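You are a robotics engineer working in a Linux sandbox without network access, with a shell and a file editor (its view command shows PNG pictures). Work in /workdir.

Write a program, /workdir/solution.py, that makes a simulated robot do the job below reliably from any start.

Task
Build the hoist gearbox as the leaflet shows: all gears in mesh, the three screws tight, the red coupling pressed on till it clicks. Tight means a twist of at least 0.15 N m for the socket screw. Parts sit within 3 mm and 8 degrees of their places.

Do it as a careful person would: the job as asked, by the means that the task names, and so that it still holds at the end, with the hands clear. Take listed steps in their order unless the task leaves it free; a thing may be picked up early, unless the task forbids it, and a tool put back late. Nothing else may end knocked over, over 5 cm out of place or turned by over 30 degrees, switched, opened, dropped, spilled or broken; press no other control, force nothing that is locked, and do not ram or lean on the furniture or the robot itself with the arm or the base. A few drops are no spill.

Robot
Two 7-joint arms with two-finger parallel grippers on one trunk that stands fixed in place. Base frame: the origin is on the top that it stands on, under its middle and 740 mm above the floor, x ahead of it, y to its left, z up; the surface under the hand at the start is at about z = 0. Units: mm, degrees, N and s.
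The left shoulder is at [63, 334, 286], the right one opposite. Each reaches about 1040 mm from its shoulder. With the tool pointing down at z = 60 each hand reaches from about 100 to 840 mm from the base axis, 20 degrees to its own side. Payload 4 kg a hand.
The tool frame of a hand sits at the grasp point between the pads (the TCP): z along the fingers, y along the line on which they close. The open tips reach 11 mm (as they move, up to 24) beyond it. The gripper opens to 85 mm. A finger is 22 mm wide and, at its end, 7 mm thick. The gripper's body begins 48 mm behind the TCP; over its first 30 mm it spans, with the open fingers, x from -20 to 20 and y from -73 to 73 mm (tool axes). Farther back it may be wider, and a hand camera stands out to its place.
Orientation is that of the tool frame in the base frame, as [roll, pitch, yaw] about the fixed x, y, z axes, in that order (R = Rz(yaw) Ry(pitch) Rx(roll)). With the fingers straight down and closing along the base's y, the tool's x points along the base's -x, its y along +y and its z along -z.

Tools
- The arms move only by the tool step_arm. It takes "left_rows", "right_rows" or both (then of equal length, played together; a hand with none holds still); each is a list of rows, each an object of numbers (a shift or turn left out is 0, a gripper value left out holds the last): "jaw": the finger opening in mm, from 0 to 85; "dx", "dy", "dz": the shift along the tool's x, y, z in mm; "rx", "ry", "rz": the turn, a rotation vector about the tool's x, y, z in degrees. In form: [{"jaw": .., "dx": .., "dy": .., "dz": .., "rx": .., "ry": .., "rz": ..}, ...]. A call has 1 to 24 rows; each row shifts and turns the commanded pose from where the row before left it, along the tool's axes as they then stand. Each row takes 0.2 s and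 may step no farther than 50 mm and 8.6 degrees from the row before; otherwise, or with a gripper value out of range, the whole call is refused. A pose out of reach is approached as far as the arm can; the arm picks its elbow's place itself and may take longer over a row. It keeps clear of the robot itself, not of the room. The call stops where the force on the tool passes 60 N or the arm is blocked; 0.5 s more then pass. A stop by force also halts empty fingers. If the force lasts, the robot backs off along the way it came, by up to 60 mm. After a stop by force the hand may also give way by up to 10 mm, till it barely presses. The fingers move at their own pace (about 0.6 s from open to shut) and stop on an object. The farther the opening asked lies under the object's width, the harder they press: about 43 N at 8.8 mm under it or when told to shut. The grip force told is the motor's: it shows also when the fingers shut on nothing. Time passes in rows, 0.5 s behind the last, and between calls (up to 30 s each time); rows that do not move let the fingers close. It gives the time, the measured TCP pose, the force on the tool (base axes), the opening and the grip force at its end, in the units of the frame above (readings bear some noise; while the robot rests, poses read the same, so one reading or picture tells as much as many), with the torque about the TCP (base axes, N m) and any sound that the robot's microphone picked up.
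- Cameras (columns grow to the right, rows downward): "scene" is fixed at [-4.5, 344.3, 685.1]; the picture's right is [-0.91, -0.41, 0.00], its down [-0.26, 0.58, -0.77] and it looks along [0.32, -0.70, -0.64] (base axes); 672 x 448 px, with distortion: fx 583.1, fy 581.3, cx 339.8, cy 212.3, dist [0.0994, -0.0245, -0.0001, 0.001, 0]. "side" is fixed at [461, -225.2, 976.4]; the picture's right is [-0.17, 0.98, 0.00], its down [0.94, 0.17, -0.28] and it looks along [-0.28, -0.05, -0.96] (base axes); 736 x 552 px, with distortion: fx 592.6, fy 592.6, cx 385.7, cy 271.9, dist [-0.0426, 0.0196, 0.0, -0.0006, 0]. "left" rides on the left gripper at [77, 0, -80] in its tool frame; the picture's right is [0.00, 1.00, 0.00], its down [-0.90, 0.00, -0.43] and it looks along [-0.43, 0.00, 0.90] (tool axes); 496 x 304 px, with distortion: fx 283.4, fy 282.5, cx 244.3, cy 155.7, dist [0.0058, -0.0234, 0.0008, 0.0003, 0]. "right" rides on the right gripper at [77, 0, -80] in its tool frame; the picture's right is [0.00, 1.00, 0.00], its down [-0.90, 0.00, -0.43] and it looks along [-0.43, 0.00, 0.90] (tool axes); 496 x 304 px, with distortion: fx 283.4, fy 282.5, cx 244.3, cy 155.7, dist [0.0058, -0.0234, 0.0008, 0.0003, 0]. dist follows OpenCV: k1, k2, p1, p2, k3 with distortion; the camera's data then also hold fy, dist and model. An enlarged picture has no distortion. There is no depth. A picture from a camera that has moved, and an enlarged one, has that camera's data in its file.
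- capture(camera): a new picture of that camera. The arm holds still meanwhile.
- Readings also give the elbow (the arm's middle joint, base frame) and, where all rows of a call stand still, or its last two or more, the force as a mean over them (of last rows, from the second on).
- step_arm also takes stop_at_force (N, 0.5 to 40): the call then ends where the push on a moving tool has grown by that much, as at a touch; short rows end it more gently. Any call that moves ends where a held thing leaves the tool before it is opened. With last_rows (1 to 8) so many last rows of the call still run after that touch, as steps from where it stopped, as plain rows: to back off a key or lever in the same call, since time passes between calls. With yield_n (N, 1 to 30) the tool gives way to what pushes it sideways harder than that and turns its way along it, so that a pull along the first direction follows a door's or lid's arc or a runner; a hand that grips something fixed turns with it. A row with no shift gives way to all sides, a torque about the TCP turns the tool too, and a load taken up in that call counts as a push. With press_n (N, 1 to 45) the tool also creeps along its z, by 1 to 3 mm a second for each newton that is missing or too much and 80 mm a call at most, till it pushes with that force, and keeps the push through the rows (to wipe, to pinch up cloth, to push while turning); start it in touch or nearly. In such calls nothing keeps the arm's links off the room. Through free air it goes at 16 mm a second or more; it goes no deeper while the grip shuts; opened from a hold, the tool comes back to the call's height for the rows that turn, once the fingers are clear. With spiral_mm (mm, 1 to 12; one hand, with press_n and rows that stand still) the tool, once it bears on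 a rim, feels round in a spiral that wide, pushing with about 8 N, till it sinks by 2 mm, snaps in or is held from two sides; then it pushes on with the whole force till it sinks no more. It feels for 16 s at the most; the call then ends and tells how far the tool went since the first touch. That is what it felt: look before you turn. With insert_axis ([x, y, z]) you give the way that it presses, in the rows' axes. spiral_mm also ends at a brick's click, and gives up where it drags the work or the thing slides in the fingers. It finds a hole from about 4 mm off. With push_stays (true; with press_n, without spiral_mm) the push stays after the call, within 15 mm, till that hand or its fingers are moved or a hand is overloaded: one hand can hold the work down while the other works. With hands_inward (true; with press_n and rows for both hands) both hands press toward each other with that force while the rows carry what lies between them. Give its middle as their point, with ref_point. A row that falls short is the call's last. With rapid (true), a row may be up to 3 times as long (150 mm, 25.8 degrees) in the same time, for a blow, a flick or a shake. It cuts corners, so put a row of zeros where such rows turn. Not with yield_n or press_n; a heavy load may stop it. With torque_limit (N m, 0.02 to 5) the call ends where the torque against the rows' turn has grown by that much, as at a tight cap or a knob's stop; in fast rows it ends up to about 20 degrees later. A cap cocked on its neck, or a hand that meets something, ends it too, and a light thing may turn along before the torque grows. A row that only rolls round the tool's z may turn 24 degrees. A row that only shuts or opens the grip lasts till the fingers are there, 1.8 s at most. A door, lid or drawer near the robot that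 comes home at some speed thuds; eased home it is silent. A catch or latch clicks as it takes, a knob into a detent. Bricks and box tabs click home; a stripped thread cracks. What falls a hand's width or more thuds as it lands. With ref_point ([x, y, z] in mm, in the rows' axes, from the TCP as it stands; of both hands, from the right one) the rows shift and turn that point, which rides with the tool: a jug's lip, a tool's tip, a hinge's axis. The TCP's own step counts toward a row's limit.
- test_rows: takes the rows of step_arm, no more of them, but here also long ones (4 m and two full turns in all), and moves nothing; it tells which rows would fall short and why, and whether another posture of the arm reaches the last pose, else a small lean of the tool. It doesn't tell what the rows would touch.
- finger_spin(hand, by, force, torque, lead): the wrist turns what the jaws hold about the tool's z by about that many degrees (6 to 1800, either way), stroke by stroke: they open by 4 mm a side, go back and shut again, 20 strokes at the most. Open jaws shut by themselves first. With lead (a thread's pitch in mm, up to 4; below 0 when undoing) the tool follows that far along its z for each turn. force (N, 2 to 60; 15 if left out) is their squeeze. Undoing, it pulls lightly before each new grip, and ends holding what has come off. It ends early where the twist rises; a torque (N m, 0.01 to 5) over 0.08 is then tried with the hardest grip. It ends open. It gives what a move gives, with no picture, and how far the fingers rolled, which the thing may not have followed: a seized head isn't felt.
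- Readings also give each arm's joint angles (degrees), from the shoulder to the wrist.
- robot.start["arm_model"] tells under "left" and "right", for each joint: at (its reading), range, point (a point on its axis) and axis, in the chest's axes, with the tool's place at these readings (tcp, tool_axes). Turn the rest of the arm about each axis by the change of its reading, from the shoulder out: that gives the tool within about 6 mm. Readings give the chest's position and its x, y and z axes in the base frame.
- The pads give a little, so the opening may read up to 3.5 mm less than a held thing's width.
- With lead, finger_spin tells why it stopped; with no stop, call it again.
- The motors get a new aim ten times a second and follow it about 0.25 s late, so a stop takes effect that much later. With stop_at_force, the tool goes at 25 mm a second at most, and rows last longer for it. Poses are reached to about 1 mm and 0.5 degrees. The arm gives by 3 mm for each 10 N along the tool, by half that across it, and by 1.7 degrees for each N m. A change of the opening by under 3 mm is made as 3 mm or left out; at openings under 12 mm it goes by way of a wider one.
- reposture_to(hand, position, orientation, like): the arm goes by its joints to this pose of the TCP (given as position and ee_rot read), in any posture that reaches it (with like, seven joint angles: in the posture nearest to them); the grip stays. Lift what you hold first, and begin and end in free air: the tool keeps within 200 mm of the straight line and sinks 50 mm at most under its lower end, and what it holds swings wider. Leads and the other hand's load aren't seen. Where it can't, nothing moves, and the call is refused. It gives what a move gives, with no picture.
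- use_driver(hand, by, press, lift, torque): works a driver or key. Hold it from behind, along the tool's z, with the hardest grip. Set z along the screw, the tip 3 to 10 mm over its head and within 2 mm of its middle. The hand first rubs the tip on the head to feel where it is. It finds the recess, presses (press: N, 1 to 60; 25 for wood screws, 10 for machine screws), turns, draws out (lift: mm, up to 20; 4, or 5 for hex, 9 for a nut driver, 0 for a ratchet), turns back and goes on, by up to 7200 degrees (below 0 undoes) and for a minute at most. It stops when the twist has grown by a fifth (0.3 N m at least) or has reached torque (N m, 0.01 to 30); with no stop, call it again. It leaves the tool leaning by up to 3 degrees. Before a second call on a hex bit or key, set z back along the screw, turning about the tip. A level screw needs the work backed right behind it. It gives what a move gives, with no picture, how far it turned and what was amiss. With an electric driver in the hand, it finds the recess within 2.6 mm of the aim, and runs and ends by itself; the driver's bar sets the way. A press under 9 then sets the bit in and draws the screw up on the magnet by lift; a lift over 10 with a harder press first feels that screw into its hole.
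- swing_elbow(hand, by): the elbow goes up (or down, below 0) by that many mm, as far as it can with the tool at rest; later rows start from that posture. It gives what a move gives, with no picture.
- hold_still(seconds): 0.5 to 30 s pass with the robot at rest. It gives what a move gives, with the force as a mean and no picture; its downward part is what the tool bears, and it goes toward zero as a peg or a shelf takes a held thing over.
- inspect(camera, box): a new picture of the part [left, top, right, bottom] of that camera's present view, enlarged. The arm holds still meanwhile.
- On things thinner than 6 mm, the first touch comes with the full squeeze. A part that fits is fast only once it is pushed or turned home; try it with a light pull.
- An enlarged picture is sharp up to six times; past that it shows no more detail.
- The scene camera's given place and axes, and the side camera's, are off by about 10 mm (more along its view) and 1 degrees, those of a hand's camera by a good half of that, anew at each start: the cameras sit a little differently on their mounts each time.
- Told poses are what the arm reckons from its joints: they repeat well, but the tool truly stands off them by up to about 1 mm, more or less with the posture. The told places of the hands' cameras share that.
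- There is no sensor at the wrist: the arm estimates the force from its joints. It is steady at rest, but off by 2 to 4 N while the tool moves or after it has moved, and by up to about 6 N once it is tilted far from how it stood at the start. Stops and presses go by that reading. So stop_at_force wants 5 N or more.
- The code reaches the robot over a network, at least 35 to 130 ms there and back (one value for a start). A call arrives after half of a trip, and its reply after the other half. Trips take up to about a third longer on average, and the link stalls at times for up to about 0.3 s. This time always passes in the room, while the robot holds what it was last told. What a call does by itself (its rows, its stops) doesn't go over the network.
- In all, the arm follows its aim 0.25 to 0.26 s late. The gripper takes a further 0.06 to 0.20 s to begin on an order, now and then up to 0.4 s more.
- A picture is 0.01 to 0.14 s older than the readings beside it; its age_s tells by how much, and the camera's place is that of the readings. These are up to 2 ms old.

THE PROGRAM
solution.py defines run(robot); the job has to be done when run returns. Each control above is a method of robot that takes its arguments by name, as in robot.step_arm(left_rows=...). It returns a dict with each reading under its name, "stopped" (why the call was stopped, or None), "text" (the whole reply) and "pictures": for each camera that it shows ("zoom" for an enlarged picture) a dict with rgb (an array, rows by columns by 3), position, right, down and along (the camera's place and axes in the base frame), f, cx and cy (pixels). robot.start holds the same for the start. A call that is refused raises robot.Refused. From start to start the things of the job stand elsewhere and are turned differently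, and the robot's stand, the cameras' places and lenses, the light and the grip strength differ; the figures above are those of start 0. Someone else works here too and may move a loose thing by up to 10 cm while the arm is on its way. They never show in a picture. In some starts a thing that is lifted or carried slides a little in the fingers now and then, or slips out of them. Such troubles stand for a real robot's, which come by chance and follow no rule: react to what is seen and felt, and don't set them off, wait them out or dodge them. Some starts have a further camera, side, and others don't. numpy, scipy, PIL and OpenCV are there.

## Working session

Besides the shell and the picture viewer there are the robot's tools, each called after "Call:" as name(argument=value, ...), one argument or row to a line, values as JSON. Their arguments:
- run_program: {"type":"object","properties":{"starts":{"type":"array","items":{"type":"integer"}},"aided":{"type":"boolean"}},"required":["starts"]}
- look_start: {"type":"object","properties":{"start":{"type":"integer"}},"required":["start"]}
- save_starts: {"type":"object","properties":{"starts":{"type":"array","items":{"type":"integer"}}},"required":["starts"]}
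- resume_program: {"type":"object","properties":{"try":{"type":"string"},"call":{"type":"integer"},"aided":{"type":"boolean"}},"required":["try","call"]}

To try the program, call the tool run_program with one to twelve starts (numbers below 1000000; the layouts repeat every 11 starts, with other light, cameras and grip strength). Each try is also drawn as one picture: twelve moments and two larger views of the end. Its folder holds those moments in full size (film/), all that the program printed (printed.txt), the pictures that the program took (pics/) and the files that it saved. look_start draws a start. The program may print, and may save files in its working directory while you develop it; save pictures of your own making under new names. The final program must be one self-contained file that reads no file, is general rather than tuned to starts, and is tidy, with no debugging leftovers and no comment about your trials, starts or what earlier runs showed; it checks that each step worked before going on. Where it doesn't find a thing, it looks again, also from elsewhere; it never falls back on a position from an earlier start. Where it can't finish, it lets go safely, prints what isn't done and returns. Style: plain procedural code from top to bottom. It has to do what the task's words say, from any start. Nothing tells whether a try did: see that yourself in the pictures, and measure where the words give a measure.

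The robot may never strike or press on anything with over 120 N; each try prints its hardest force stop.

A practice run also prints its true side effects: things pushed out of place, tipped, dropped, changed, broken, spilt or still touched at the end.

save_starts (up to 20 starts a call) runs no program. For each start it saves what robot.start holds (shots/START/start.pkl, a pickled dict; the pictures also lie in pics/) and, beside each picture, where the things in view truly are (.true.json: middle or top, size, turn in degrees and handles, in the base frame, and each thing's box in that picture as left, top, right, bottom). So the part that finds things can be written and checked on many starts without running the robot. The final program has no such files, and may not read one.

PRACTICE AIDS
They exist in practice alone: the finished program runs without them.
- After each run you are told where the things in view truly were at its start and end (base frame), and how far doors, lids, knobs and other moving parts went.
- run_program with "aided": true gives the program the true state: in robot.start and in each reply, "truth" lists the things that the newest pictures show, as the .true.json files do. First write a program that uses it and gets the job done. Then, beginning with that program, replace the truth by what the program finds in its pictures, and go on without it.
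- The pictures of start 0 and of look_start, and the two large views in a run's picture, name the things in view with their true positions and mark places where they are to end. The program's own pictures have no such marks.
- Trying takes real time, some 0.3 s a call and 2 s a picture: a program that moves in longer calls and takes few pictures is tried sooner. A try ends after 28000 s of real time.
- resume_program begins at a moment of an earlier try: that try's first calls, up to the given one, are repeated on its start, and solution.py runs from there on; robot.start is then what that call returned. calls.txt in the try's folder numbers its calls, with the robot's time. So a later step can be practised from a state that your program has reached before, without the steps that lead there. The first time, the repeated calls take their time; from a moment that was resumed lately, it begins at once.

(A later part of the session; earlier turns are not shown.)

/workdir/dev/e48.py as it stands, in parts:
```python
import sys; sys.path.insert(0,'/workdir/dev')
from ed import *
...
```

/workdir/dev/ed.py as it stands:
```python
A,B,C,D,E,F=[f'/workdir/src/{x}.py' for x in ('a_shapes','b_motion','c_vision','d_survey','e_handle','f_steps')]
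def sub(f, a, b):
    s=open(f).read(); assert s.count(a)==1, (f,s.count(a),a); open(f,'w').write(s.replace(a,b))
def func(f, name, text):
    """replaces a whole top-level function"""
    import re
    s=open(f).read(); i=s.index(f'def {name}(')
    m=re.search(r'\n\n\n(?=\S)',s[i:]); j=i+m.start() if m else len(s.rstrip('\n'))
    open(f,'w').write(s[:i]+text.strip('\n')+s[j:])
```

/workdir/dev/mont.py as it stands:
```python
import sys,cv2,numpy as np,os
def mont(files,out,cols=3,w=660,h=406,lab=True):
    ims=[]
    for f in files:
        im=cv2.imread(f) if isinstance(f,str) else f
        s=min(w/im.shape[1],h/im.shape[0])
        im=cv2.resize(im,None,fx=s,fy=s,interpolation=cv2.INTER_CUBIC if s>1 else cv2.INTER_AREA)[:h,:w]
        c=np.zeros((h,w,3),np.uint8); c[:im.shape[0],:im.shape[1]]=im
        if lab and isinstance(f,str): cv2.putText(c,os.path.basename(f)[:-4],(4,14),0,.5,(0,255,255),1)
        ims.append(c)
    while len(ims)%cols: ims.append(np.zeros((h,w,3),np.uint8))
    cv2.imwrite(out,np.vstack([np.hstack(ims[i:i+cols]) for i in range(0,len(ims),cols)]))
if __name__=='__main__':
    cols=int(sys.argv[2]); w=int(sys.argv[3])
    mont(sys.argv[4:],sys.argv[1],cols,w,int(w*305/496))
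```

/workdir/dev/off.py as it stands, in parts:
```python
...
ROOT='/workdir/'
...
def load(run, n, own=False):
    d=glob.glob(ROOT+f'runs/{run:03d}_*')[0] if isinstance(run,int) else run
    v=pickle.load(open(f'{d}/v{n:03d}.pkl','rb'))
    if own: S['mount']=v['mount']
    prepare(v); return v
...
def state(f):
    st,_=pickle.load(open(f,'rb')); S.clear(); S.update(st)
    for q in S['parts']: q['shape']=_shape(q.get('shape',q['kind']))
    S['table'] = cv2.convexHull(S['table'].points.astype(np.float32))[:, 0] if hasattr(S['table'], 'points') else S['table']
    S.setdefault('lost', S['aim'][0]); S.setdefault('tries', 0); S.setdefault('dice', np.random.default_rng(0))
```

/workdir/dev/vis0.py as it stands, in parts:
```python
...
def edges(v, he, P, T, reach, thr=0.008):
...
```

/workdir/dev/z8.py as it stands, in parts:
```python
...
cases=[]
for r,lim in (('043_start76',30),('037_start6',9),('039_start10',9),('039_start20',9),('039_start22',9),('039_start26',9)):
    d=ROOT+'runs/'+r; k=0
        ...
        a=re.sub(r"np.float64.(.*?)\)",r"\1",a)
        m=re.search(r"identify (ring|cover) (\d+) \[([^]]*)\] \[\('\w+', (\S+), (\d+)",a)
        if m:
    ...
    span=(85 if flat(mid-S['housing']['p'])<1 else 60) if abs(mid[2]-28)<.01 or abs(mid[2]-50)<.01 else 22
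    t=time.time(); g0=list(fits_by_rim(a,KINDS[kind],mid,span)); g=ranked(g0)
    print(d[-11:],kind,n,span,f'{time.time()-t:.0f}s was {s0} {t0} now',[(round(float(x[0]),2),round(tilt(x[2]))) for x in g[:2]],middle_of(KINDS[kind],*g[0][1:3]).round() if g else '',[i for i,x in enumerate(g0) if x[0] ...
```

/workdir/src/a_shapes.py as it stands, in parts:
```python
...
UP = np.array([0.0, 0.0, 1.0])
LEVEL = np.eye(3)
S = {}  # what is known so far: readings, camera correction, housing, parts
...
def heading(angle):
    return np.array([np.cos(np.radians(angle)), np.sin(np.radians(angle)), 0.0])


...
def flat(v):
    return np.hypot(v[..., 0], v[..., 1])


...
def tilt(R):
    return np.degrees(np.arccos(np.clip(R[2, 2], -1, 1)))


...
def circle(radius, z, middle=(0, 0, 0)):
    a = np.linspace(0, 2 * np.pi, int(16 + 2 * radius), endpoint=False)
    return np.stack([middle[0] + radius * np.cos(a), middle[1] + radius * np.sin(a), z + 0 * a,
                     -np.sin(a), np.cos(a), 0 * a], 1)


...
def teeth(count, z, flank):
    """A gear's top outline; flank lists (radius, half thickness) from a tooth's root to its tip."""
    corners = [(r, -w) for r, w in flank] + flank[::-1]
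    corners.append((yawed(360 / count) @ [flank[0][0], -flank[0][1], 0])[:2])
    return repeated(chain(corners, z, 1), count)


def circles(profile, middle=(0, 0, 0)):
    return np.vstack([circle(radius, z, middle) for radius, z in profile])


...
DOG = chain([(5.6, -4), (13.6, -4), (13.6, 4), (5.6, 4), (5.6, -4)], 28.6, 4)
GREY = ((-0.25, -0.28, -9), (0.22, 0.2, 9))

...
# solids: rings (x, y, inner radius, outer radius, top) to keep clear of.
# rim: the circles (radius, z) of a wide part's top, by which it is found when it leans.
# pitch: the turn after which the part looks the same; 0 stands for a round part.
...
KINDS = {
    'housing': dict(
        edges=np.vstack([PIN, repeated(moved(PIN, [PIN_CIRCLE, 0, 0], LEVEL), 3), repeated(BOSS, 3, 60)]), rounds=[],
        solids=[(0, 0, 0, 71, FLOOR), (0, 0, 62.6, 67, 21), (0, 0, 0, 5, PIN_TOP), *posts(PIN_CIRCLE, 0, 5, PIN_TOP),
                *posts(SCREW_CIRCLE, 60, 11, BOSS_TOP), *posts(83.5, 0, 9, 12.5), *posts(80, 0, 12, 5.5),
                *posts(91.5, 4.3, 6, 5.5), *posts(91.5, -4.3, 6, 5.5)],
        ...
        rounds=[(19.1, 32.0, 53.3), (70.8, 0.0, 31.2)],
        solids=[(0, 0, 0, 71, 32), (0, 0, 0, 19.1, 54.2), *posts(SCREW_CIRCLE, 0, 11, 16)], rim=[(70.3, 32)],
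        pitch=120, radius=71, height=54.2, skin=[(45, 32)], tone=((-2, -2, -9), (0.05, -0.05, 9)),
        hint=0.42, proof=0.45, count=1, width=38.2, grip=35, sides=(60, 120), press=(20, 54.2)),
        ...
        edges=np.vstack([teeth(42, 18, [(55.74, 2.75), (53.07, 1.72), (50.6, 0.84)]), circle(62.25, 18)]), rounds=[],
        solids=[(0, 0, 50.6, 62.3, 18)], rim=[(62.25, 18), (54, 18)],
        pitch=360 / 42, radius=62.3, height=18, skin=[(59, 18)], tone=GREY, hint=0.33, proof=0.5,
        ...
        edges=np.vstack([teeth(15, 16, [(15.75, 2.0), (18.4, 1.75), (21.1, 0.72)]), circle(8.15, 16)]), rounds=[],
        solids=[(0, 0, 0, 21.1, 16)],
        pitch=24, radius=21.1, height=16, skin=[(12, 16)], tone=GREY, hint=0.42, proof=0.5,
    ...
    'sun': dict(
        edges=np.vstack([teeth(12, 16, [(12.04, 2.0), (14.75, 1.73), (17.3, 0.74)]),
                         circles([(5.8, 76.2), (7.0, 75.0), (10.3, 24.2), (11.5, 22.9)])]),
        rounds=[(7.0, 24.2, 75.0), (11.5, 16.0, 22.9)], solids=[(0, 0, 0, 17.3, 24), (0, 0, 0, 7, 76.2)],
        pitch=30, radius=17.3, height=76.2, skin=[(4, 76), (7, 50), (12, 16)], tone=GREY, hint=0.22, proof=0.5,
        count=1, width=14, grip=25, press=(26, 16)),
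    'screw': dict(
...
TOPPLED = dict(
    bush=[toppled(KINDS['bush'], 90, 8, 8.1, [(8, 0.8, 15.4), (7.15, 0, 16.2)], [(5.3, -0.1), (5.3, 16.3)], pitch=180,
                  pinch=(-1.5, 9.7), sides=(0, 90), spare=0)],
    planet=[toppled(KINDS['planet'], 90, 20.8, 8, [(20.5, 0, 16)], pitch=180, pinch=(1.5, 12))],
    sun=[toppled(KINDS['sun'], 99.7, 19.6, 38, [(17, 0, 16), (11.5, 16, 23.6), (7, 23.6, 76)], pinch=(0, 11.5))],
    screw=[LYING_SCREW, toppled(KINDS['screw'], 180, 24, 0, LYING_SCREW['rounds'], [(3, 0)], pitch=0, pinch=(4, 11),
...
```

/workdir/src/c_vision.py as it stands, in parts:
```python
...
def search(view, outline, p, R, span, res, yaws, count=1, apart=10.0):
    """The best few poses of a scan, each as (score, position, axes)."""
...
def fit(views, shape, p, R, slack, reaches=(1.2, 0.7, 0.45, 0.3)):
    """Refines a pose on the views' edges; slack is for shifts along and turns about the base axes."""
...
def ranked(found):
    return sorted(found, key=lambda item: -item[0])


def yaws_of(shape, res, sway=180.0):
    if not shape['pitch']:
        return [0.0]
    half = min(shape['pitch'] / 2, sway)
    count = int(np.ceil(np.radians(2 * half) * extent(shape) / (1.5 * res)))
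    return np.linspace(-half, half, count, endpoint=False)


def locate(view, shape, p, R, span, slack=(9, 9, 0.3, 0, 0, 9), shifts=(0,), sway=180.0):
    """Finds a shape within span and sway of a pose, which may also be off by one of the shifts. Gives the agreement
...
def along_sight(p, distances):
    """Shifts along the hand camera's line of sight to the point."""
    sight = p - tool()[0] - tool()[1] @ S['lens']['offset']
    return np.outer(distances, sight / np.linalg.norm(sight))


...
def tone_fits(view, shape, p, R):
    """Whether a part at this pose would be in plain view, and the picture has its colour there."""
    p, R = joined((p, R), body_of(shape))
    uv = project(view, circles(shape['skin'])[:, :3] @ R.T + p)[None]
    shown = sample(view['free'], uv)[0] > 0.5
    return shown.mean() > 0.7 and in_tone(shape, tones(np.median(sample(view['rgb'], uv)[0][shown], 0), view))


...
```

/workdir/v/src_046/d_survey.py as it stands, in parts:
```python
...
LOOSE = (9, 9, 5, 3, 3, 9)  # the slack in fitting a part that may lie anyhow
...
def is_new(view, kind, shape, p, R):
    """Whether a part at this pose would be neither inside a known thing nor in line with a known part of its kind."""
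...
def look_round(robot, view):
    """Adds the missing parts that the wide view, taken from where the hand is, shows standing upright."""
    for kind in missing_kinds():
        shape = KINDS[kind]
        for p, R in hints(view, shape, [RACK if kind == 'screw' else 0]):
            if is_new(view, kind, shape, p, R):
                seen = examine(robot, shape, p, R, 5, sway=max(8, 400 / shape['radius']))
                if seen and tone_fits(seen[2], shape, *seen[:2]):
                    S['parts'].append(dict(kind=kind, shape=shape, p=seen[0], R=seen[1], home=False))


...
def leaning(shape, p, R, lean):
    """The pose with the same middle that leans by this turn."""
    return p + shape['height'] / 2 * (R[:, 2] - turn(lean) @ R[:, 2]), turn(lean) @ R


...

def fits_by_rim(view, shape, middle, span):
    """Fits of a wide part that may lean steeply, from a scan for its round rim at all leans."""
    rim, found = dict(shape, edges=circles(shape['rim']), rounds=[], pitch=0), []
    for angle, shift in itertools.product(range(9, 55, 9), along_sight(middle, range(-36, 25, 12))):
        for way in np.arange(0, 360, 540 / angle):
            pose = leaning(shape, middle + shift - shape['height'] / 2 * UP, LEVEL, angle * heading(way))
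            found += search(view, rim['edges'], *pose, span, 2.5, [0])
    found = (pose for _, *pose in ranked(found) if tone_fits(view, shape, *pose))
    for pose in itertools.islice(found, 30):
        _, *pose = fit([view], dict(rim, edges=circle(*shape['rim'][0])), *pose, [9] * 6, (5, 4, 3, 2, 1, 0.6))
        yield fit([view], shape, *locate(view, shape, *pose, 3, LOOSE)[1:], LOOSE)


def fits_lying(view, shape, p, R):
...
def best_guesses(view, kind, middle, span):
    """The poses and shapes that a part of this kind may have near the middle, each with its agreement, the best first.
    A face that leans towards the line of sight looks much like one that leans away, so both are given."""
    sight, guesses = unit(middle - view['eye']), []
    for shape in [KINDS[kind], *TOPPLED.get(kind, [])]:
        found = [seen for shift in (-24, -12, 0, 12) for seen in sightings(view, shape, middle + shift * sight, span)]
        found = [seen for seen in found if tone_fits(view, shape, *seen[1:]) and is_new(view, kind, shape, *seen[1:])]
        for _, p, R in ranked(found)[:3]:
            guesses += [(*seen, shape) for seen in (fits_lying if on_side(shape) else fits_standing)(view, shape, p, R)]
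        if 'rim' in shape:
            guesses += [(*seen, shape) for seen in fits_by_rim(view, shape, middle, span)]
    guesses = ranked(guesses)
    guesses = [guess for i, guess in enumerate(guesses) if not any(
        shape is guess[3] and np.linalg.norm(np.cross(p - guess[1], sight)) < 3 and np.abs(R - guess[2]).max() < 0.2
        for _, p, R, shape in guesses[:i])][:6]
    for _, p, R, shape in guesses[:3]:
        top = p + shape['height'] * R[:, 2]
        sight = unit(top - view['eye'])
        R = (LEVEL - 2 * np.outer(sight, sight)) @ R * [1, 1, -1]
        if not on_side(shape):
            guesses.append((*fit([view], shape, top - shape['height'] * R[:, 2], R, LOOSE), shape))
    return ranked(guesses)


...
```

View /workdir/v/m.png

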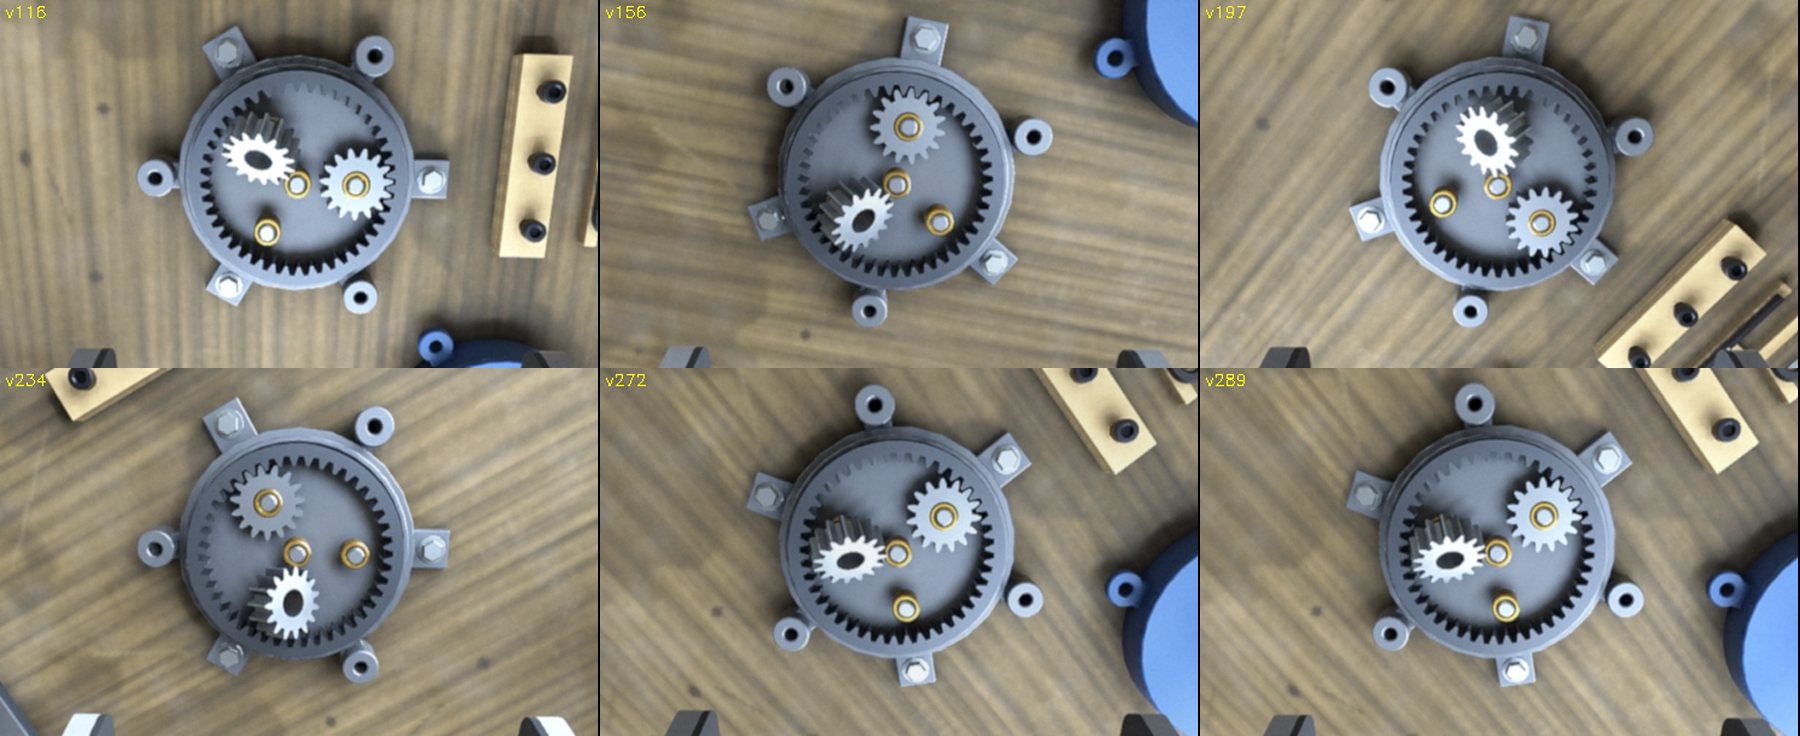

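```bash
cd /workdir; cat > dev/e49.py <<'EOF'
import sys; sys.path.insert(0,'/workdir/dev')
from ed import *
func(D,'fits_by_rim','''
def fits_by_rim(view, shape, middle, span):
    """Fits of a wide part that may lean steeply, from a scan for its rim at all leans."""
    rim, res, found = dict(shape, rounds=[], **shape['rim']), max(1, shape['radius'] / 25), []
    shifts = along_sight(middle, range(-36, 25, 12 if res > 1 else 24))
    for angle, shift in itertools.product(range(9, 64, 9), shifts):
        for way in np.arange(0, 360, 540 / angle):
            pose = leaning(shape, middle + shift - shape['height'] / 2 * UP, LEVEL, angle * heading(way))
            found += search(view, rim['edges'], *pose, span, res, yaws_of(rim, res))
    for pose in itertools.islice((pose for _, *pose in ranked(found) if may_be(view, shape, *pose)), 30):
        _, *pose = fit([view], rim, *pose, [9] * 6, res * np.array([2, 1.6, 1.2, 0.8, 0.4, 0.3]))
        yield fit([view], shape, *locate(view, shape, *pose, 3, LOOSE)[1:], LOOSE)
''')
sub(D,"def fits_by_rim(view, shape, middle, span):","def fits_by_rim(view, kind, middle, span):")
sub(D,"    rim, res, found = dict(","    shape = KINDS[kind]\n    rim, res, found = dict(")
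sub(D,"""    for pose in itertools.islice((pose for _, *pose in ranked(found) if may_be(view, shape, *pose)), 30):
""","""    poses = (pose for _, *pose in ranked(found) if tone_fits(view, shape, *pose) and is_new(view, kind, shape, *pose))
    for pose in itertools.islice(poses, 30):
""")
sub(D,"yaws_of(rim, res))","yaws_of(rim, res), shape['count'], shape['radius'])")
sub(D,"""        if 'rim' in shape:
            guesses += [(*seen, shape) for seen in fits_by_rim(view, shape, middle, span)]
""","""    if 'rim' in KINDS[kind]:
        guesses += [(*seen, KINDS[kind]) for seen in fits_by_rim(view, kind, middle, span)]
""")
sub(A," rim=[(62.25, 18), (54, 18)],"," rim=dict(edges=circles([(62.25, 18), (55.7, 18)]), pitch=0),")
sub(A,", rim=[(70.3, 32)],\n",",\n        rim=dict(edges=circle(70.3, 32), pitch=0),\n")
sub(A,"solids=[(0, 0, 0, 21.1, 16)],","solids=[(0, 0, 0, 21.1, 16)], rim={},")
sub(A,"""np.vstack([teeth(12, 16, [(12.04, 2.0), (14.75, 1.73), (17.3, 0.74)]),
                         circles([(5.8, 76.2), (7.0, 75.0), (10.3, 24.2), (11.5, 22.9)])]),""","""np.vstack([SUN_TEETH, circles([(5.8, 76.2), (7.0, 75.0), (10.3, 24.2), (11.5, 22.9)])]),""")
sub(A,"count=1, width=14, grip=25, press=(26, 16)","rim=dict(edges=SUN_TEETH), count=1, width=14, grip=25, press=(26, 16)")
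sub(A,"GREY = (","SUN_TEETH = teeth(12, 16, [(12.04, 2.0), (14.75, 1.73), (17.3, 0.74)])\nGREY = (")
sub(A,"# rim: the circles (radius, z) of a wide part's top, by which it is found when it leans.","# rim: for a part that may lean on others, the flat outline by which it is then found, if that isn't all its edges.")
EOF
python3 dev/e49.py
cd dev; sed -e "s/('043_start76',30)/('046_start2094',8),('043_start76',8)/" -e 's/(ring|cover)/(ring|cover|planet)/' -e "s/fits_by_rim(a,KINDS\[kind\]/fits_by_rim(a,kind/" -e "s/^            k+=1/            if m.group(1)=='planet' and not (r=='046_start2094' and flat(mid-[255,-90,0])<2): continue\n            k+=1/" z8.py > z11.py;  (timeout 560 python3 z11.py 0 > /tmp/a0 2>&1 &); timeout 560 python3 z11.py 1 > /tmp/a1 2>&1; sleep 15; cat /tmp/a0 /tmp/a1 | sort
```

```text
/037_start6 cover 151 85 30s was 0.73 33 now [(0.43, 25), (0.43, 25)] [ 285. -121.   65.] []
039_start10 ring 116 22 4s was 0.97 19 now [(0.39, 18), (0.3, 18)] [ 286. -142.   33.] []
039_start20 ring 107 85 5s was 0.4 19 now [(0.83, 14), (0.49, 8)] [ 239. -120.   29.] [0]
039_start20 ring 108 22 4s was 0.36 24 now [(0.41, 1), (0.41, 1)] [256. -81.  38.] []
039_start20 ring 110 22 4s was 0.21 46 now [(0.17, 41), (0.17, 38)] [ 200. -109.   48.] []
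039_start20 ring 111 22 4s was 0.07 46 now [(0.1, 50), (0.08, 48)] [ 351. -644.   38.] []
039_start20 ring 120 85 6s was 0.4 19 now [(0.8, 14), (0.49, 15)] [ 239. -119.   30.] [11]
039_start20 ring 121 22 4s was 0.17 46 now [(0.22, 64), (0.21, 63)] [ 182. -133.    7.] []
039_start20 ring 122 22 4s was 0.1 31 now [(0.14, 85), (0.13, 84)] [ 246. -584.   16.] []
039_start20 ring 142 85 6s was 0.37 12 now [(0.88, 14), (0.88, 14)] [ 239. -119.   29.] [9, 10, 11]
039_start20 ring 143 22 5s was 0.33 16 now [(0.39, 1), (0.39, 1)] [264. -89.  38.] []
039_start22 cover 144 85 21s was 0.82 33 now [(0.41, 13), (0.4, 20)] [ 274. -133.   63.] []
039_start22 cover 145 22 45s was 0.53 30 now [(0.8, 33), (0.8, 33)] [ 277. -139.   60.] [0, 1, 2, 3, 5, 8, 9, 11, 12, 18, 27]
039_start26 cover 148 85 23s was 0.81 33 now [(0.39, 18), (0.39, 18)] [ 281. -127.   67.] []
039_start26 cover 151 22 40s was 0.26 44 now [(0.25, 31), (0.25, 15)] [260. -96.  62.] []
039_start26 ring 78 60 5s was 0.23 45 now [(1.0, 17), (0.99, 17)] [ 264. -148.   26.] [0, 1, 3, 4, 6, 8, 9, 11, 13, 19]
039_start26 ring 79 22 4s was 0.97 17 now [(0.97, 17), (0.47, 10)] [ 264. -148.   26.] [28]
043_start76 ring 104 60 5s was 0.34 15 now [(1.0, 29), (1.0, 29)] [ 362. -311.   36.] [1, 3, 13, 17, 21]
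043_start76 ring 120 60 5s was 0.34 17 now [(1.0, 29), (1.0, 29)] [ 362. -311.   36.] [1, 2, 3, 5, 13, 22]
043_start76 ring 147 60 5s was 0.42 8 now [(1.0, 28), (1.0, 28)] [ 362. -310.   36.] [0, 5, 7, 16, 19]
043_start76 ring 148 22 5s was 0.39 16 now [(1.0, 29), (1.0, 29)] [ 362. -310.   36.] [0, 1, 3, 5, 6, 7, 12, 17]
043_start76 ring 165 60 5s was 0.42 15 now [(1.0, 29), (1.0, 29)] [ 362. -310.   36.] [0, 5, 7, 15, 20]
043_start76 ring 191 60 5s was 0.33 1 now [(1.0, 29), (1.0, 29)] [ 362. -310.   36.] [0, 2, 4, 14]
043_start76 ring 207 60 5s was 0.36 16 now [(1.0, 29), (1.0, 29)] [ 362. -311.   36.] [0, 3, 16]
043_start76 ring 208 22 4s was 0.31 32 now [(1.0, 29), (1.0, 29)] [ 362. -311.   36.] [0, 6, 8, 10]
```

```bash
cd /workdir/dev; cat > z12.py <<'EOF'
from off import *
def variant(view, kind, middle, span, edges, pre, res, new, reaches, step=12, top=64):
    shape = KINDS[kind]
    rim, found = dict(shape, rounds=[], **shape['rim']), []
    if edges is not None: rim['edges']=edges
    for angle, shift in itertools.product(range(9, top, 9), along_sight(middle, range(-36, 25, step))):
        for way in np.arange(0, 360, 540 / angle):
            pose = leaning(shape, middle + shift - shape['height'] / 2 * UP, LEVEL, angle * heading(way))
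            found += search(view, rim['edges'], *pose, span, res, yaws_of(rim, res), shape['count'], shape['radius'])
    poses = (pose for _, *pose in ranked(found) if tone_fits(view, shape, *pose) and (not new or is_new(view, kind, shape, *pose)))
    for pose in itertools.islice(poses, 30):
        _, *pose = fit([view], rim if pre is None else dict(rim,edges=pre), *pose, [9] * 6, res * np.array(reaches))
        yield fit([view], shape, *locate(view, shape, *pose, 3, LOOSE)[1:], LOOSE)
R1=[2, 1.6, 1.2, 0.8, 0.4, 0.3]
V=dict(ring=[(circles([(62.25,18),(54,18)]),circle(62.25,18),2.5,0,R1),(circles([(62.25,18),(54,18)]),None,2.5,0,R1),(None,None,2.5,0,R1),(circle(62.25,18),None,2.5,0,R1),(circle(62.25,18),None,1.7,0,R1),(None,None,1.7,0,R1),(None,None,1.7,1,R1)],
  cover=[(None,None,2.84,0,R1),(None,None,2,0,R1),(None,None,2,1,R1)],
  planet=[(None,None,1,1,R1,24),(None,None,1,0,R1,24),(None,None,1.4,1,R1,12)])
C=[('039_start10','ring',[116]),('039_start20','ring',[107,120,142]),('039_start26','ring',[78,79]),('043_start76','ring',[104,207]),('037_start6','cover',[151]),('039_start22','cover',[144]),('039_start26','cover',[148]),('046_start2094','planet',[116,156,197,234,272,289])]
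for r,kind,n in [(r,k,n) for r,k,ns in C for n in ns][int(sys.argv[1])::2]:
    d=ROOT+'runs/'+r
    mid=np.array(re.search(rf"identify {kind} {n} \[([^]]*)\]",open(d+'/log.txt').read()).group(1).split(),float)
    state(sorted(glob.glob(d+'/state_*.pkl'))[0]); a=load(d,n,True)
    S['reading']['right_position']=a['tool'][0]; S['reading']['right_ee_rot']=Rotation.from_matrix(a['tool'][1]).as_euler('xyz',degrees=True)
    S['parts']=[dict(q,shape=TOPPLED[q['shape'][:-2]][int(q['shape'][-1])] if '~' in q['shape'] else KINDS[q['shape']]) for q in a['parts']]
    span=(85 if flat(mid-S['housing']['p'])<1 else 60) if abs(mid[2]-28)<.01 or abs(mid[2]-50)<.01 else 22
    out=[]
    for v in V[kind]:
        t=time.time(); g0=list(variant(a,kind,mid,span,*v)); g=ranked(g0); hits=[i for i,x in enumerate(g0) if x[0]>0.6]
        out.append(f'{time.time()-t:.0f}s {g[0][0]:.2f}/{tilt(g[0][2]):.0f} {len(hits)}@{hits[:1]}')
    print(kind,r,n,span,' | '.join(out),flush=True)
EOF
(timeout 570 python3 z12.py 0 > /tmp/a0 2>&1 &); timeout 560 python3 z12.py 1 > /tmp/a1 2>&1; sleep 10; cat /tmp/a0 /tmp/a1 | sort
```

```text
039_start26 cover 149 22 55s was 0.4 32 now [(0.82, 33), (0.82, 33)] [ 287. -134.   61.] [0, 1, 2, 3, 5, 7, 8, 9, 16, 21, 27, 28]
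cover 037_start6 151 85 20s 0.72/33 6@[3] | 24s 0.72/33 5@[5] | 33s 0.39/21 0@[]
cover 039_start22 144 85 24s 0.83/33 7@[0] | 24s 0.82/33 3@[0] | 30s 0.42/21 0@[]
cover 039_start26 148 85 23s 0.81/33 10@[0] | 24s 0.81/33 5@[0] | 28s 0.38/19 0@[]
planet 046_start2094 116 85 14s 0.98/42 20@[0] | 13s 0.96/42 30@[0] | 15s 0.98/42 27@[0]
planet 046_start2094 156 85 13s 0.96/42 23@[0] | 13s 0.99/13 30@[0] | 15s 0.96/42 26@[0]
planet 046_start2094 197 85 14s 0.98/42 28@[0] | 14s 0.98/42 30@[0] | 15s 0.99/42 30@[0]
planet 046_start2094 272 85 14s 0.97/42 21@[0] | 13s 0.95/16 30@[0] | 15s 0.97/42 28@[0]
ring 039_start10 116 22 7s 0.29/20 0@[] | 7s 0.38/16 0@[] | 7s 0.27/19 0@[] | 5s 0.27/29 0@[] | 6s 0.30/57 0@[] | 6s 0.28/19 0@[] | 6s 0.28/19 0@[]
ring 039_start20 107 85 7s 0.70/12 1@[12] | 8s 0.48/3 0@[] | 8s 0.83/14 2@[8] | 5s 0.83/14 9@[0] | 9s 0.83/14 2@[0] | 9s 0.40/18 0@[] | 9s 0.40/18 0@[]
ring 039_start20 120 85 5s 0.49/7 0@[] | 5s 0.47/4 0@[] | 5s 0.83/14 2@[20] | 5s 0.84/14 10@[0] | 8s 0.83/14 2@[0] | 8s 0.42/40 0@[] | 8s 0.41/2 0@[]
ring 039_start20 142 85 5s 0.88/14 2@[10] | 5s 0.89/14 1@[28] | 5s 0.89/14 1@[20] | 5s 0.89/14 10@[3] | 7s 0.89/14 7@[9] | 8s 0.51/8 0@[] | 8s 0.49/9 0@[]
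ring 039_start26 78 60 5s 0.99/17 10@[0] | 5s 0.99/17 9@[0] | 5s 0.99/17 7@[3] | 5s 0.99/17 11@[2] | 6s 0.99/17 11@[1] | 7s 0.99/17 2@[7] | 7s 0.99/17 3@[1]
ring 039_start26 79 22 4s 0.97/17 9@[0] | 4s 0.97/17 2@[20] | 4s 0.97/17 2@[24] | 4s 0.97/17 2@[16] | 5s 0.97/17 1@[25] | 6s 0.97/17 1@[28] | 5s 0.97/17 2@[20]
ring 043_start76 104 60 5s 1.00/29 4@[0] | 5s 1.00/29 4@[0] | 5s 1.00/29 4@[2] | 5s 1.00/29 10@[1] | 7s 1.00/29 4@[1] | 7s 1.00/29 1@[7] | 7s 1.00/29 1@[2]
ring 043_start76 207 60 5s 1.00/29 4@[0] | 5s 1.00/29 2@[0] | 5s 1.00/29 4@[1] | 5s 1.00/29 11@[3] | 7s 1.00/29 6@[0] | 7s 1.00/29 1@[4] | 7s 1.00/29 2@[2]
```

```bash
cd /workdir && wc -l src/* && cat src/a_shapes.py && cat dev/z12.py
```

```text
  220 src/a_shapes.py
  260 src/b_motion.py
  263 src/c_vision.py
  366 src/d_survey.py
  342 src/e_handle.py
  252 src/f_steps.py
 1703 total
"""Builds the hoist gearbox with the right arm and its hand camera. Units: mm, degrees, N."""
import contextlib
import itertools

import cv2
import numpy as np
from scipy.optimize import least_squares
from scipy.spatial.transform import Rotation

UP = np.array([0.0, 0.0, 1.0])
LEVEL = np.eye(3)
S = {}  # what is known so far: readings, camera correction, housing, parts


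class Failed(Exception):
    """A step that cannot be done."""


class Retry(Exception):
    """A try that went wrong and may be made again."""


# ---------------------------------------------------------------- geometry

def turn(vector):
    return Rotation.from_rotvec(vector, degrees=True).as_matrix()


def turn_of(R):
    return Rotation.from_matrix(R).as_rotvec(degrees=True)


def yawed(angle):
    return turn(UP * angle)


def heading(angle):
    return np.array([np.cos(np.radians(angle)), np.sin(np.radians(angle)), 0.0])


def bearing(v):
    return np.degrees(np.arctan2(v[1], v[0]))


def wrap(angle, period=360.0):
    return (angle + period / 2) % period - period / 2


def flat(v):
    return np.hypot(v[..., 0], v[..., 1])


def joined(outer, inner):
    """A pose given in the frame of another pose, in that one's frame."""
    return outer[0] + outer[1] @ inner[0], outer[1] @ inner[1]


def inverse(pose):
    return -pose[0] @ pose[1], pose[1].T


def unit(v):
    return v / np.linalg.norm(v)


def tilt(R):
    return np.degrees(np.arccos(np.clip(R[2, 2], -1, 1)))


# ---------------------------------------------------------------- shapes of the parts
# An outline is an array of rows [point, tangent] in a part's frame, whose origin is the middle of its foot.

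def circle(radius, z, middle=(0, 0, 0)):
    a = np.linspace(0, 2 * np.pi, int(16 + 2 * radius), endpoint=False)
    return np.stack([middle[0] + radius * np.cos(a), middle[1] + radius * np.sin(a), z + 0 * a,
                     -np.sin(a), np.cos(a), 0 * a], 1)


def line(a, b, count):
    a, b = np.array(a, float), np.array(b, float)
    points = a + (b - a) * (np.arange(count)[:, None] + 0.5) / count
    return np.hstack([points, np.tile((b - a) / np.linalg.norm(b - a), (count, 1))])


def moved(outline, p, R):
    return np.hstack([outline[:, :3] @ R.T + p, outline[:, 3:] @ R.T])


def repeated(outline, count, start=0.0):
    return np.vstack([moved(outline, 0, yawed(start + 360 * i / count)) for i in range(count)])


def chain(corners, z, count):
    return np.vstack([line((*a, z), (*b, z), count) for a, b in zip(corners, corners[1:])])


def teeth(count, z, flank):
    """A gear's top outline; flank lists (radius, half thickness) from a tooth's root to its tip."""
    corners = [(r, -w) for r, w in flank] + flank[::-1]
    corners.append((yawed(360 / count) @ [flank[0][0], -flank[0][1], 0])[:2])
    return repeated(chain(corners, z, 1), count)


def circles(profile, middle=(0, 0, 0)):
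    return np.vstack([circle(radius, z, middle) for radius, z in profile])


def posts(circle_radius, start, radius, top):
    return [(*circle_radius * heading(start + angle)[:2], 0, radius, top) for angle in (0, 120, 240)]


PIN_CIRCLE, SCREW_CIRCLE = 33.75, 82.9
FLOOR, PIN_TOP, BOSS_TOP, LUG_TOP, COUPLING_SEAT, SHAFT_TOP = 16.0, 33.2, 24.0, 32.0, 76.0, 92.2
RACK = 10.0  # the height of a screw's foot in the rack
SCREW_ASIDE = 6.5  # how far the pads' middle is from a screw's axis
PIN = circles([(3.8, PIN_TOP), (5.0, 32.0)])
BOSS = circles([(4.05, 23.1), (4.95, BOSS_TOP), (10.2, BOSS_TOP), (11.0, 23.1)], (SCREW_CIRCLE, 0, 0))
LUG = circles([(4.5, 15.1), (5.4, 16.0), (10.2, 16.0), (11.0, 15.2)], (SCREW_CIRCLE, 0, 0))
LIP = circles([(64.1, 21.0), (66.0, 20.8), (71.0, FLOOR)])
DOG = chain([(5.6, -4), (13.6, -4), (13.6, 4), (5.6, 4), (5.6, -4)], 28.6, 4)
SUN_TEETH = teeth(12, 16, [(12.04, 2.0), (14.75, 1.73), (17.3, 0.74)])
GREY = ((-0.25, -0.28, -9), (0.22, 0.2, 9))

# edges: the outline that a picture shows; rounds: cylinders (radius, from z, to z) that hide edges and show side lines.
# solids: rings (x, y, inner radius, outer radius, top) to keep clear of.
# rim: for a part that may lean on others, the flat outline by which it is then found, if that isn't all its edges.
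# pitch: the turn after which the part looks the same; 0 stands for a round part.
# skin: circles on its surface; tone: limits of their log red/green, green/blue and brightness.
# hint: the score in a wide view that is worth a close look; proof: the agreement needed in that.
# width: between the jaws; grip: the finger tips' height over its foot; press: the opening and height for pushing on it.
# spare: how much higher they may be, where that is little.
# sides: the first bearing of a grip and the step to the next; aside: where the pads' middle goes, if not on the axis.
KINDS = {
    'housing': dict(
        edges=np.vstack([PIN, repeated(moved(PIN, [PIN_CIRCLE, 0, 0], LEVEL), 3), repeated(BOSS, 3, 60)]), rounds=[],
        solids=[(0, 0, 0, 71, FLOOR), (0, 0, 62.6, 67, 21), (0, 0, 0, 5, PIN_TOP), *posts(PIN_CIRCLE, 0, 5, PIN_TOP),
                *posts(SCREW_CIRCLE, 60, 11, BOSS_TOP), *posts(83.5, 0, 9, 12.5), *posts(80, 0, 12, 5.5),
                *posts(91.5, 4.3, 6, 5.5), *posts(91.5, -4.3, 6, 5.5)],
        pitch=120, radius=72, height=34, skin=[(50, FLOOR)], tone=((-0.17, -0.19, -9), GREY[1]), hint=0.3, proof=0.5),
    'cover': dict(
        edges=np.vstack([circles([(7.5, 53.3), (8.4, 54.2), (18.2, 54.2), (19.1, 53.3), (70.3, 32)]),
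                         repeated(LUG, 3)]),
        rounds=[(19.1, 32.0, 53.3), (70.8, 0.0, 31.2)],
        solids=[(0, 0, 0, 71, 32), (0, 0, 0, 19.1, 54.2), *posts(SCREW_CIRCLE, 0, 11, 16)],
        rim=dict(edges=circle(70.3, 32), pitch=0),
        pitch=120, radius=71, height=54.2, skin=[(45, 32)], tone=((-2, -2, -9), (0.05, -0.05, 9)),
        hint=0.42, proof=0.45, count=1, width=38.2, grip=35, sides=(60, 120), press=(20, 54.2)),
    'ring': dict(
        edges=np.vstack([teeth(42, 18, [(55.74, 2.75), (53.07, 1.72), (50.6, 0.84)]), circle(62.25, 18)]), rounds=[],
        solids=[(0, 0, 50.6, 62.3, 18)], rim=dict(edges=circles([(62.25, 18), (55.7, 18)]), pitch=0),
        pitch=360 / 42, radius=62.3, height=18, skin=[(59, 18)], tone=GREY, hint=0.33, proof=0.5,
        count=1, width=12.4, grip=6.5, sides=(90, 360 / 42), aside=[(0, 56.07), (0, -56.07)]),
    'planet': dict(
        edges=np.vstack([teeth(15, 16, [(15.75, 2.0), (18.4, 1.75), (21.1, 0.72)]), circle(8.15, 16)]), rounds=[],
        solids=[(0, 0, 0, 21.1, 16)], rim={},
        pitch=24, radius=21.1, height=16, skin=[(12, 16)], tone=GREY, hint=0.42, proof=0.5,
        count=3, width=41.9, grip=8, sides=(90, 12), press=(19, 16)),
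    'coupling': dict(
        edges=np.vstack([circles([(14.6, 21.1), (15.0, 20.4), (15.0, 0.7)]), repeated(DOG, 3)]),
        rounds=[(15.0, 0.7, 20.4)], solids=[(0, 0, 0, 15, 29)],
        pitch=120, radius=15, height=29, skin=[(11, 21)], tone=((0.35, -9, -9), (9, 0.4, 9)), hint=0.35, proof=0.4,
        count=1, width=30, grip=5, press=(0, 29)),
    'sun': dict(
        edges=np.vstack([SUN_TEETH, circles([(5.8, 76.2), (7.0, 75.0), (10.3, 24.2), (11.5, 22.9)])]),
        rounds=[(7.0, 24.2, 75.0), (11.5, 16.0, 22.9)], solids=[(0, 0, 0, 17.3, 24), (0, 0, 0, 7, 76.2)],
        pitch=30, radius=17.3, height=76.2, skin=[(4, 76), (7, 50), (12, 16)], tone=GREY, hint=0.22, proof=0.5,
        rim=dict(edges=SUN_TEETH), count=1, width=14, grip=25, press=(26, 16)),
    'screw': dict(
        edges=circles([(6.25, 24.0), (3.7, 24.1), (6.5, 16.2)]), rounds=[(6.5, 16.2, 23.6), (3.9, 9.0, 16.0)],
        solids=[(0, 0, 0, 6.5, 24)],
        pitch=0, radius=6.5, height=24, skin=[(5, 24), (6, 20)], tone=((-0.3, -0.35, -9), (0.4, 0.45, 0)),
        hint=0.6, proof=0.5, count=3, width=13, grip=17.5, spare=3, aside=[(SCREW_ASIDE, 0)]),
    'bush': dict(
        edges=circles([(8.0, 15.4), (7.15, 16.3), (6.1, 16.3), (5.25, 15.4), (8.0, 0.8)]), rounds=[(8.0, 0.8, 15.4)],
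        solids=[(0, 0, 0, 8, 16.3)],
        pitch=0, radius=8, height=16.3, skin=[(6.6, 16.3), (8, 10), (8, 5)], tone=((0.02, 0.12, -1), (0.6, 2, 1)),
        hint=0.52, proof=0.5, count=4, width=16, grip=4.5, press=(11, 16.3)),
}


def toppled(upright, angle, foot, middle, profile, lines=(), **changes):
    """The shape of a part that has toppled by the angle towards its frame's x, with its foot's middle at this height.
    The frame stands on the table, under the point of the part's axis that is given by middle."""
    body = np.array([-middle * np.sin(np.radians(angle)), 0, foot]), turn([0, angle, 0])
    discs = [(body[0] + z * body[1][:, 2], radius) for radius, low, high in profile
             for z in np.linspace(low + min(radius / 2, 4), high - min(radius / 2, 4), 2 + int((high - low) / radius))]
    rings = [(p[0], 0, 0, radius, p[2] + (radius if angle < 180 else 4)) for p, radius in discs]
    shape = dict(upright, body=body, becomes=upright, rounds=profile, solids=rings, pitch=360, grip=2.5,
                 sides=(0, 180 if angle < 180 else 10), aside=[(0, 0)],
                 edges=circles([*((radius, z) for radius, *ends in profile for z in ends), *lines]),
                 radius=max(abs(x) + radius for x, _, _, radius, _ in rings), height=max(ring[4] for ring in rings))
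    return shape | changes


# body: the pose, in that frame, of the part that edges, rounds and skin belong to.
# becomes: its shape after a quarter turn; pinch: the x and z of the finger tips for that turn.
LYING_COUPLING = toppled(KINDS['coupling'], 90, 15, 11, [(15, 0.5, 21), (12, 21, 28.6)], [(15, 16.3), (7.3, 0)],
                         pinch=(0, 11))
LYING_SCREW = toppled(KINDS['screw'], 78, 3.6, 16, [(3.9, 1.2, 16), (6.5, 16, 24)], [(3, 0)], pinch=(-2, 10), spare=0)
TOPPLED = dict(
    bush=[toppled(KINDS['bush'], 90, 8, 8.1, [(8, 0.8, 15.4), (7.15, 0, 16.2)], [(5.3, -0.1), (5.3, 16.3)], pitch=180,
                  pinch=(-1.5, 9.7), sides=(0, 90), spare=0)],
    planet=[toppled(KINDS['planet'], 90, 20.8, 8, [(20.5, 0, 16)], pitch=180, pinch=(1.5, 12))],
    sun=[toppled(KINDS['sun'], 99.7, 19.6, 38, [(17, 0, 16), (11.5, 16, 23.6), (7, 23.6, 76)], pinch=(0, 11.5))],
    screw=[LYING_SCREW, toppled(KINDS['screw'], 180, 24, 0, LYING_SCREW['rounds'], [(3, 0)], pitch=0, pinch=(4, 11),
                                width=7.8, grip=10, becomes=LYING_SCREW)],
    coupling=[LYING_COUPLING, toppled(KINDS['coupling'], 180, 29, 0, [(15, 0.3, 21)], [(7.3, 0)], pitch=0,
                                      pinch=(-4, 14), grip=10, becomes=LYING_COUPLING)])


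def body_of(shape):
    return shape.get('body', (np.zeros(3), LEVEL))


def on_side(shape):
    return 'body' in shape and shape['pitch'] > 0


def extent(shape):
    return max(shape['radius'], flat(shape['edges']).max())
from off import *
def variant(view, kind, middle, span, edges, pre, res, new, reaches, step=12, top=64):
    shape = KINDS[kind]
    rim, found = dict(shape, rounds=[], **shape['rim']), []
    if edges is not None: rim['edges']=edges
    for angle, shift in itertools.product(range(9, top, 9), along_sight(middle, range(-36, 25, step))):
        for way in np.arange(0, 360, 540 / angle):
            pose = leaning(shape, middle + shift - shape['height'] / 2 * UP, LEVEL, angle * heading(way))
            found += search(view, rim['edges'], *pose, span, res, yaws_of(rim, res), shape['count'], shape['radius'])
    poses = (pose for _, *pose in ranked(found) if tone_fits(view, shape, *pose) and (not new or is_new(view, kind, shape, *pose)))
    for pose in itertools.islice(poses, 30):
        _, *pose = fit([view], rim if pre is None else dict(rim,edges=pre), *pose, [9] * 6, res * np.array(reaches))
        yield fit([view], shape, *locate(view, shape, *pose, 3, LOOSE)[1:], LOOSE)
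R1=[2, 1.6, 1.2, 0.8, 0.4, 0.3]
V=dict(ring=[(circles([(62.25,18),(54,18)]),circle(62.25,18),2.5,0,R1),(circles([(62.25,18),(54,18)]),None,2.5,0,R1),(None,None,2.5,0,R1),(circle(62.25,18),None,2.5,0,R1),(circle(62.25,18),None,1.7,0,R1),(None,None,1.7,0,R1),(None,None,1.7,1,R1)],
  cover=[(None,None,2.84,0,R1),(None,None,2,0,R1),(None,None,2,1,R1)],
  planet=[(None,None,1,1,R1,24),(None,None,1,0,R1,24),(None,None,1.4,1,R1,12)])
C=[('039_start10','ring',[116]),('039_start20','ring',[107,120,142]),('039_start26','ring',[78,79]),('043_start76','ring',[104,207]),('037_start6','cover',[151]),('039_start22','cover',[144]),('039_start26','cover',[148]),('046_start2094','planet',[116,156,197,234,272,289])]
for r,kind,n in [(r,k,n) for r,k,ns in C for n in ns][int(sys.argv[1])::2]:
    d=ROOT+'runs/'+r
    mid=np.array(re.search(rf"identify {kind} {n} \[([^]]*)\]",open(d+'/log.txt').read()).group(1).split(),float)
    state(sorted(glob.glob(d+'/state_*.pkl'))[0]); a=load(d,n,True)
    S['reading']['right_position']=a['tool'][0]; S['reading']['right_ee_rot']=Rotation.from_matrix(a['tool'][1]).as_euler('xyz',degrees=True)
    S['parts']=[dict(q,shape=TOPPLED[q['shape'][:-2]][int(q['shape'][-1])] if '~' in q['shape'] else KINDS[q['shape']]) for q in a['parts']]
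    span=(85 if flat(mid-S['housing']['p'])<1 else 60) if abs(mid[2]-28)<.01 or abs(mid[2]-50)<.01 else 22
    out=[]
    for v in V[kind]:
        t=time.time(); g0=list(variant(a,kind,mid,span,*v)); g=ranked(g0); hits=[i for i,x in enumerate(g0) if x[0]>0.6]
        out.append(f'{time.time()-t:.0f}s {g[0][0]:.2f}/{tilt(g[0][2]):.0f} {len(hits)}@{hits[:1]}')
    print(kind,r,n,span,' | '.join(out),flush=True)
```

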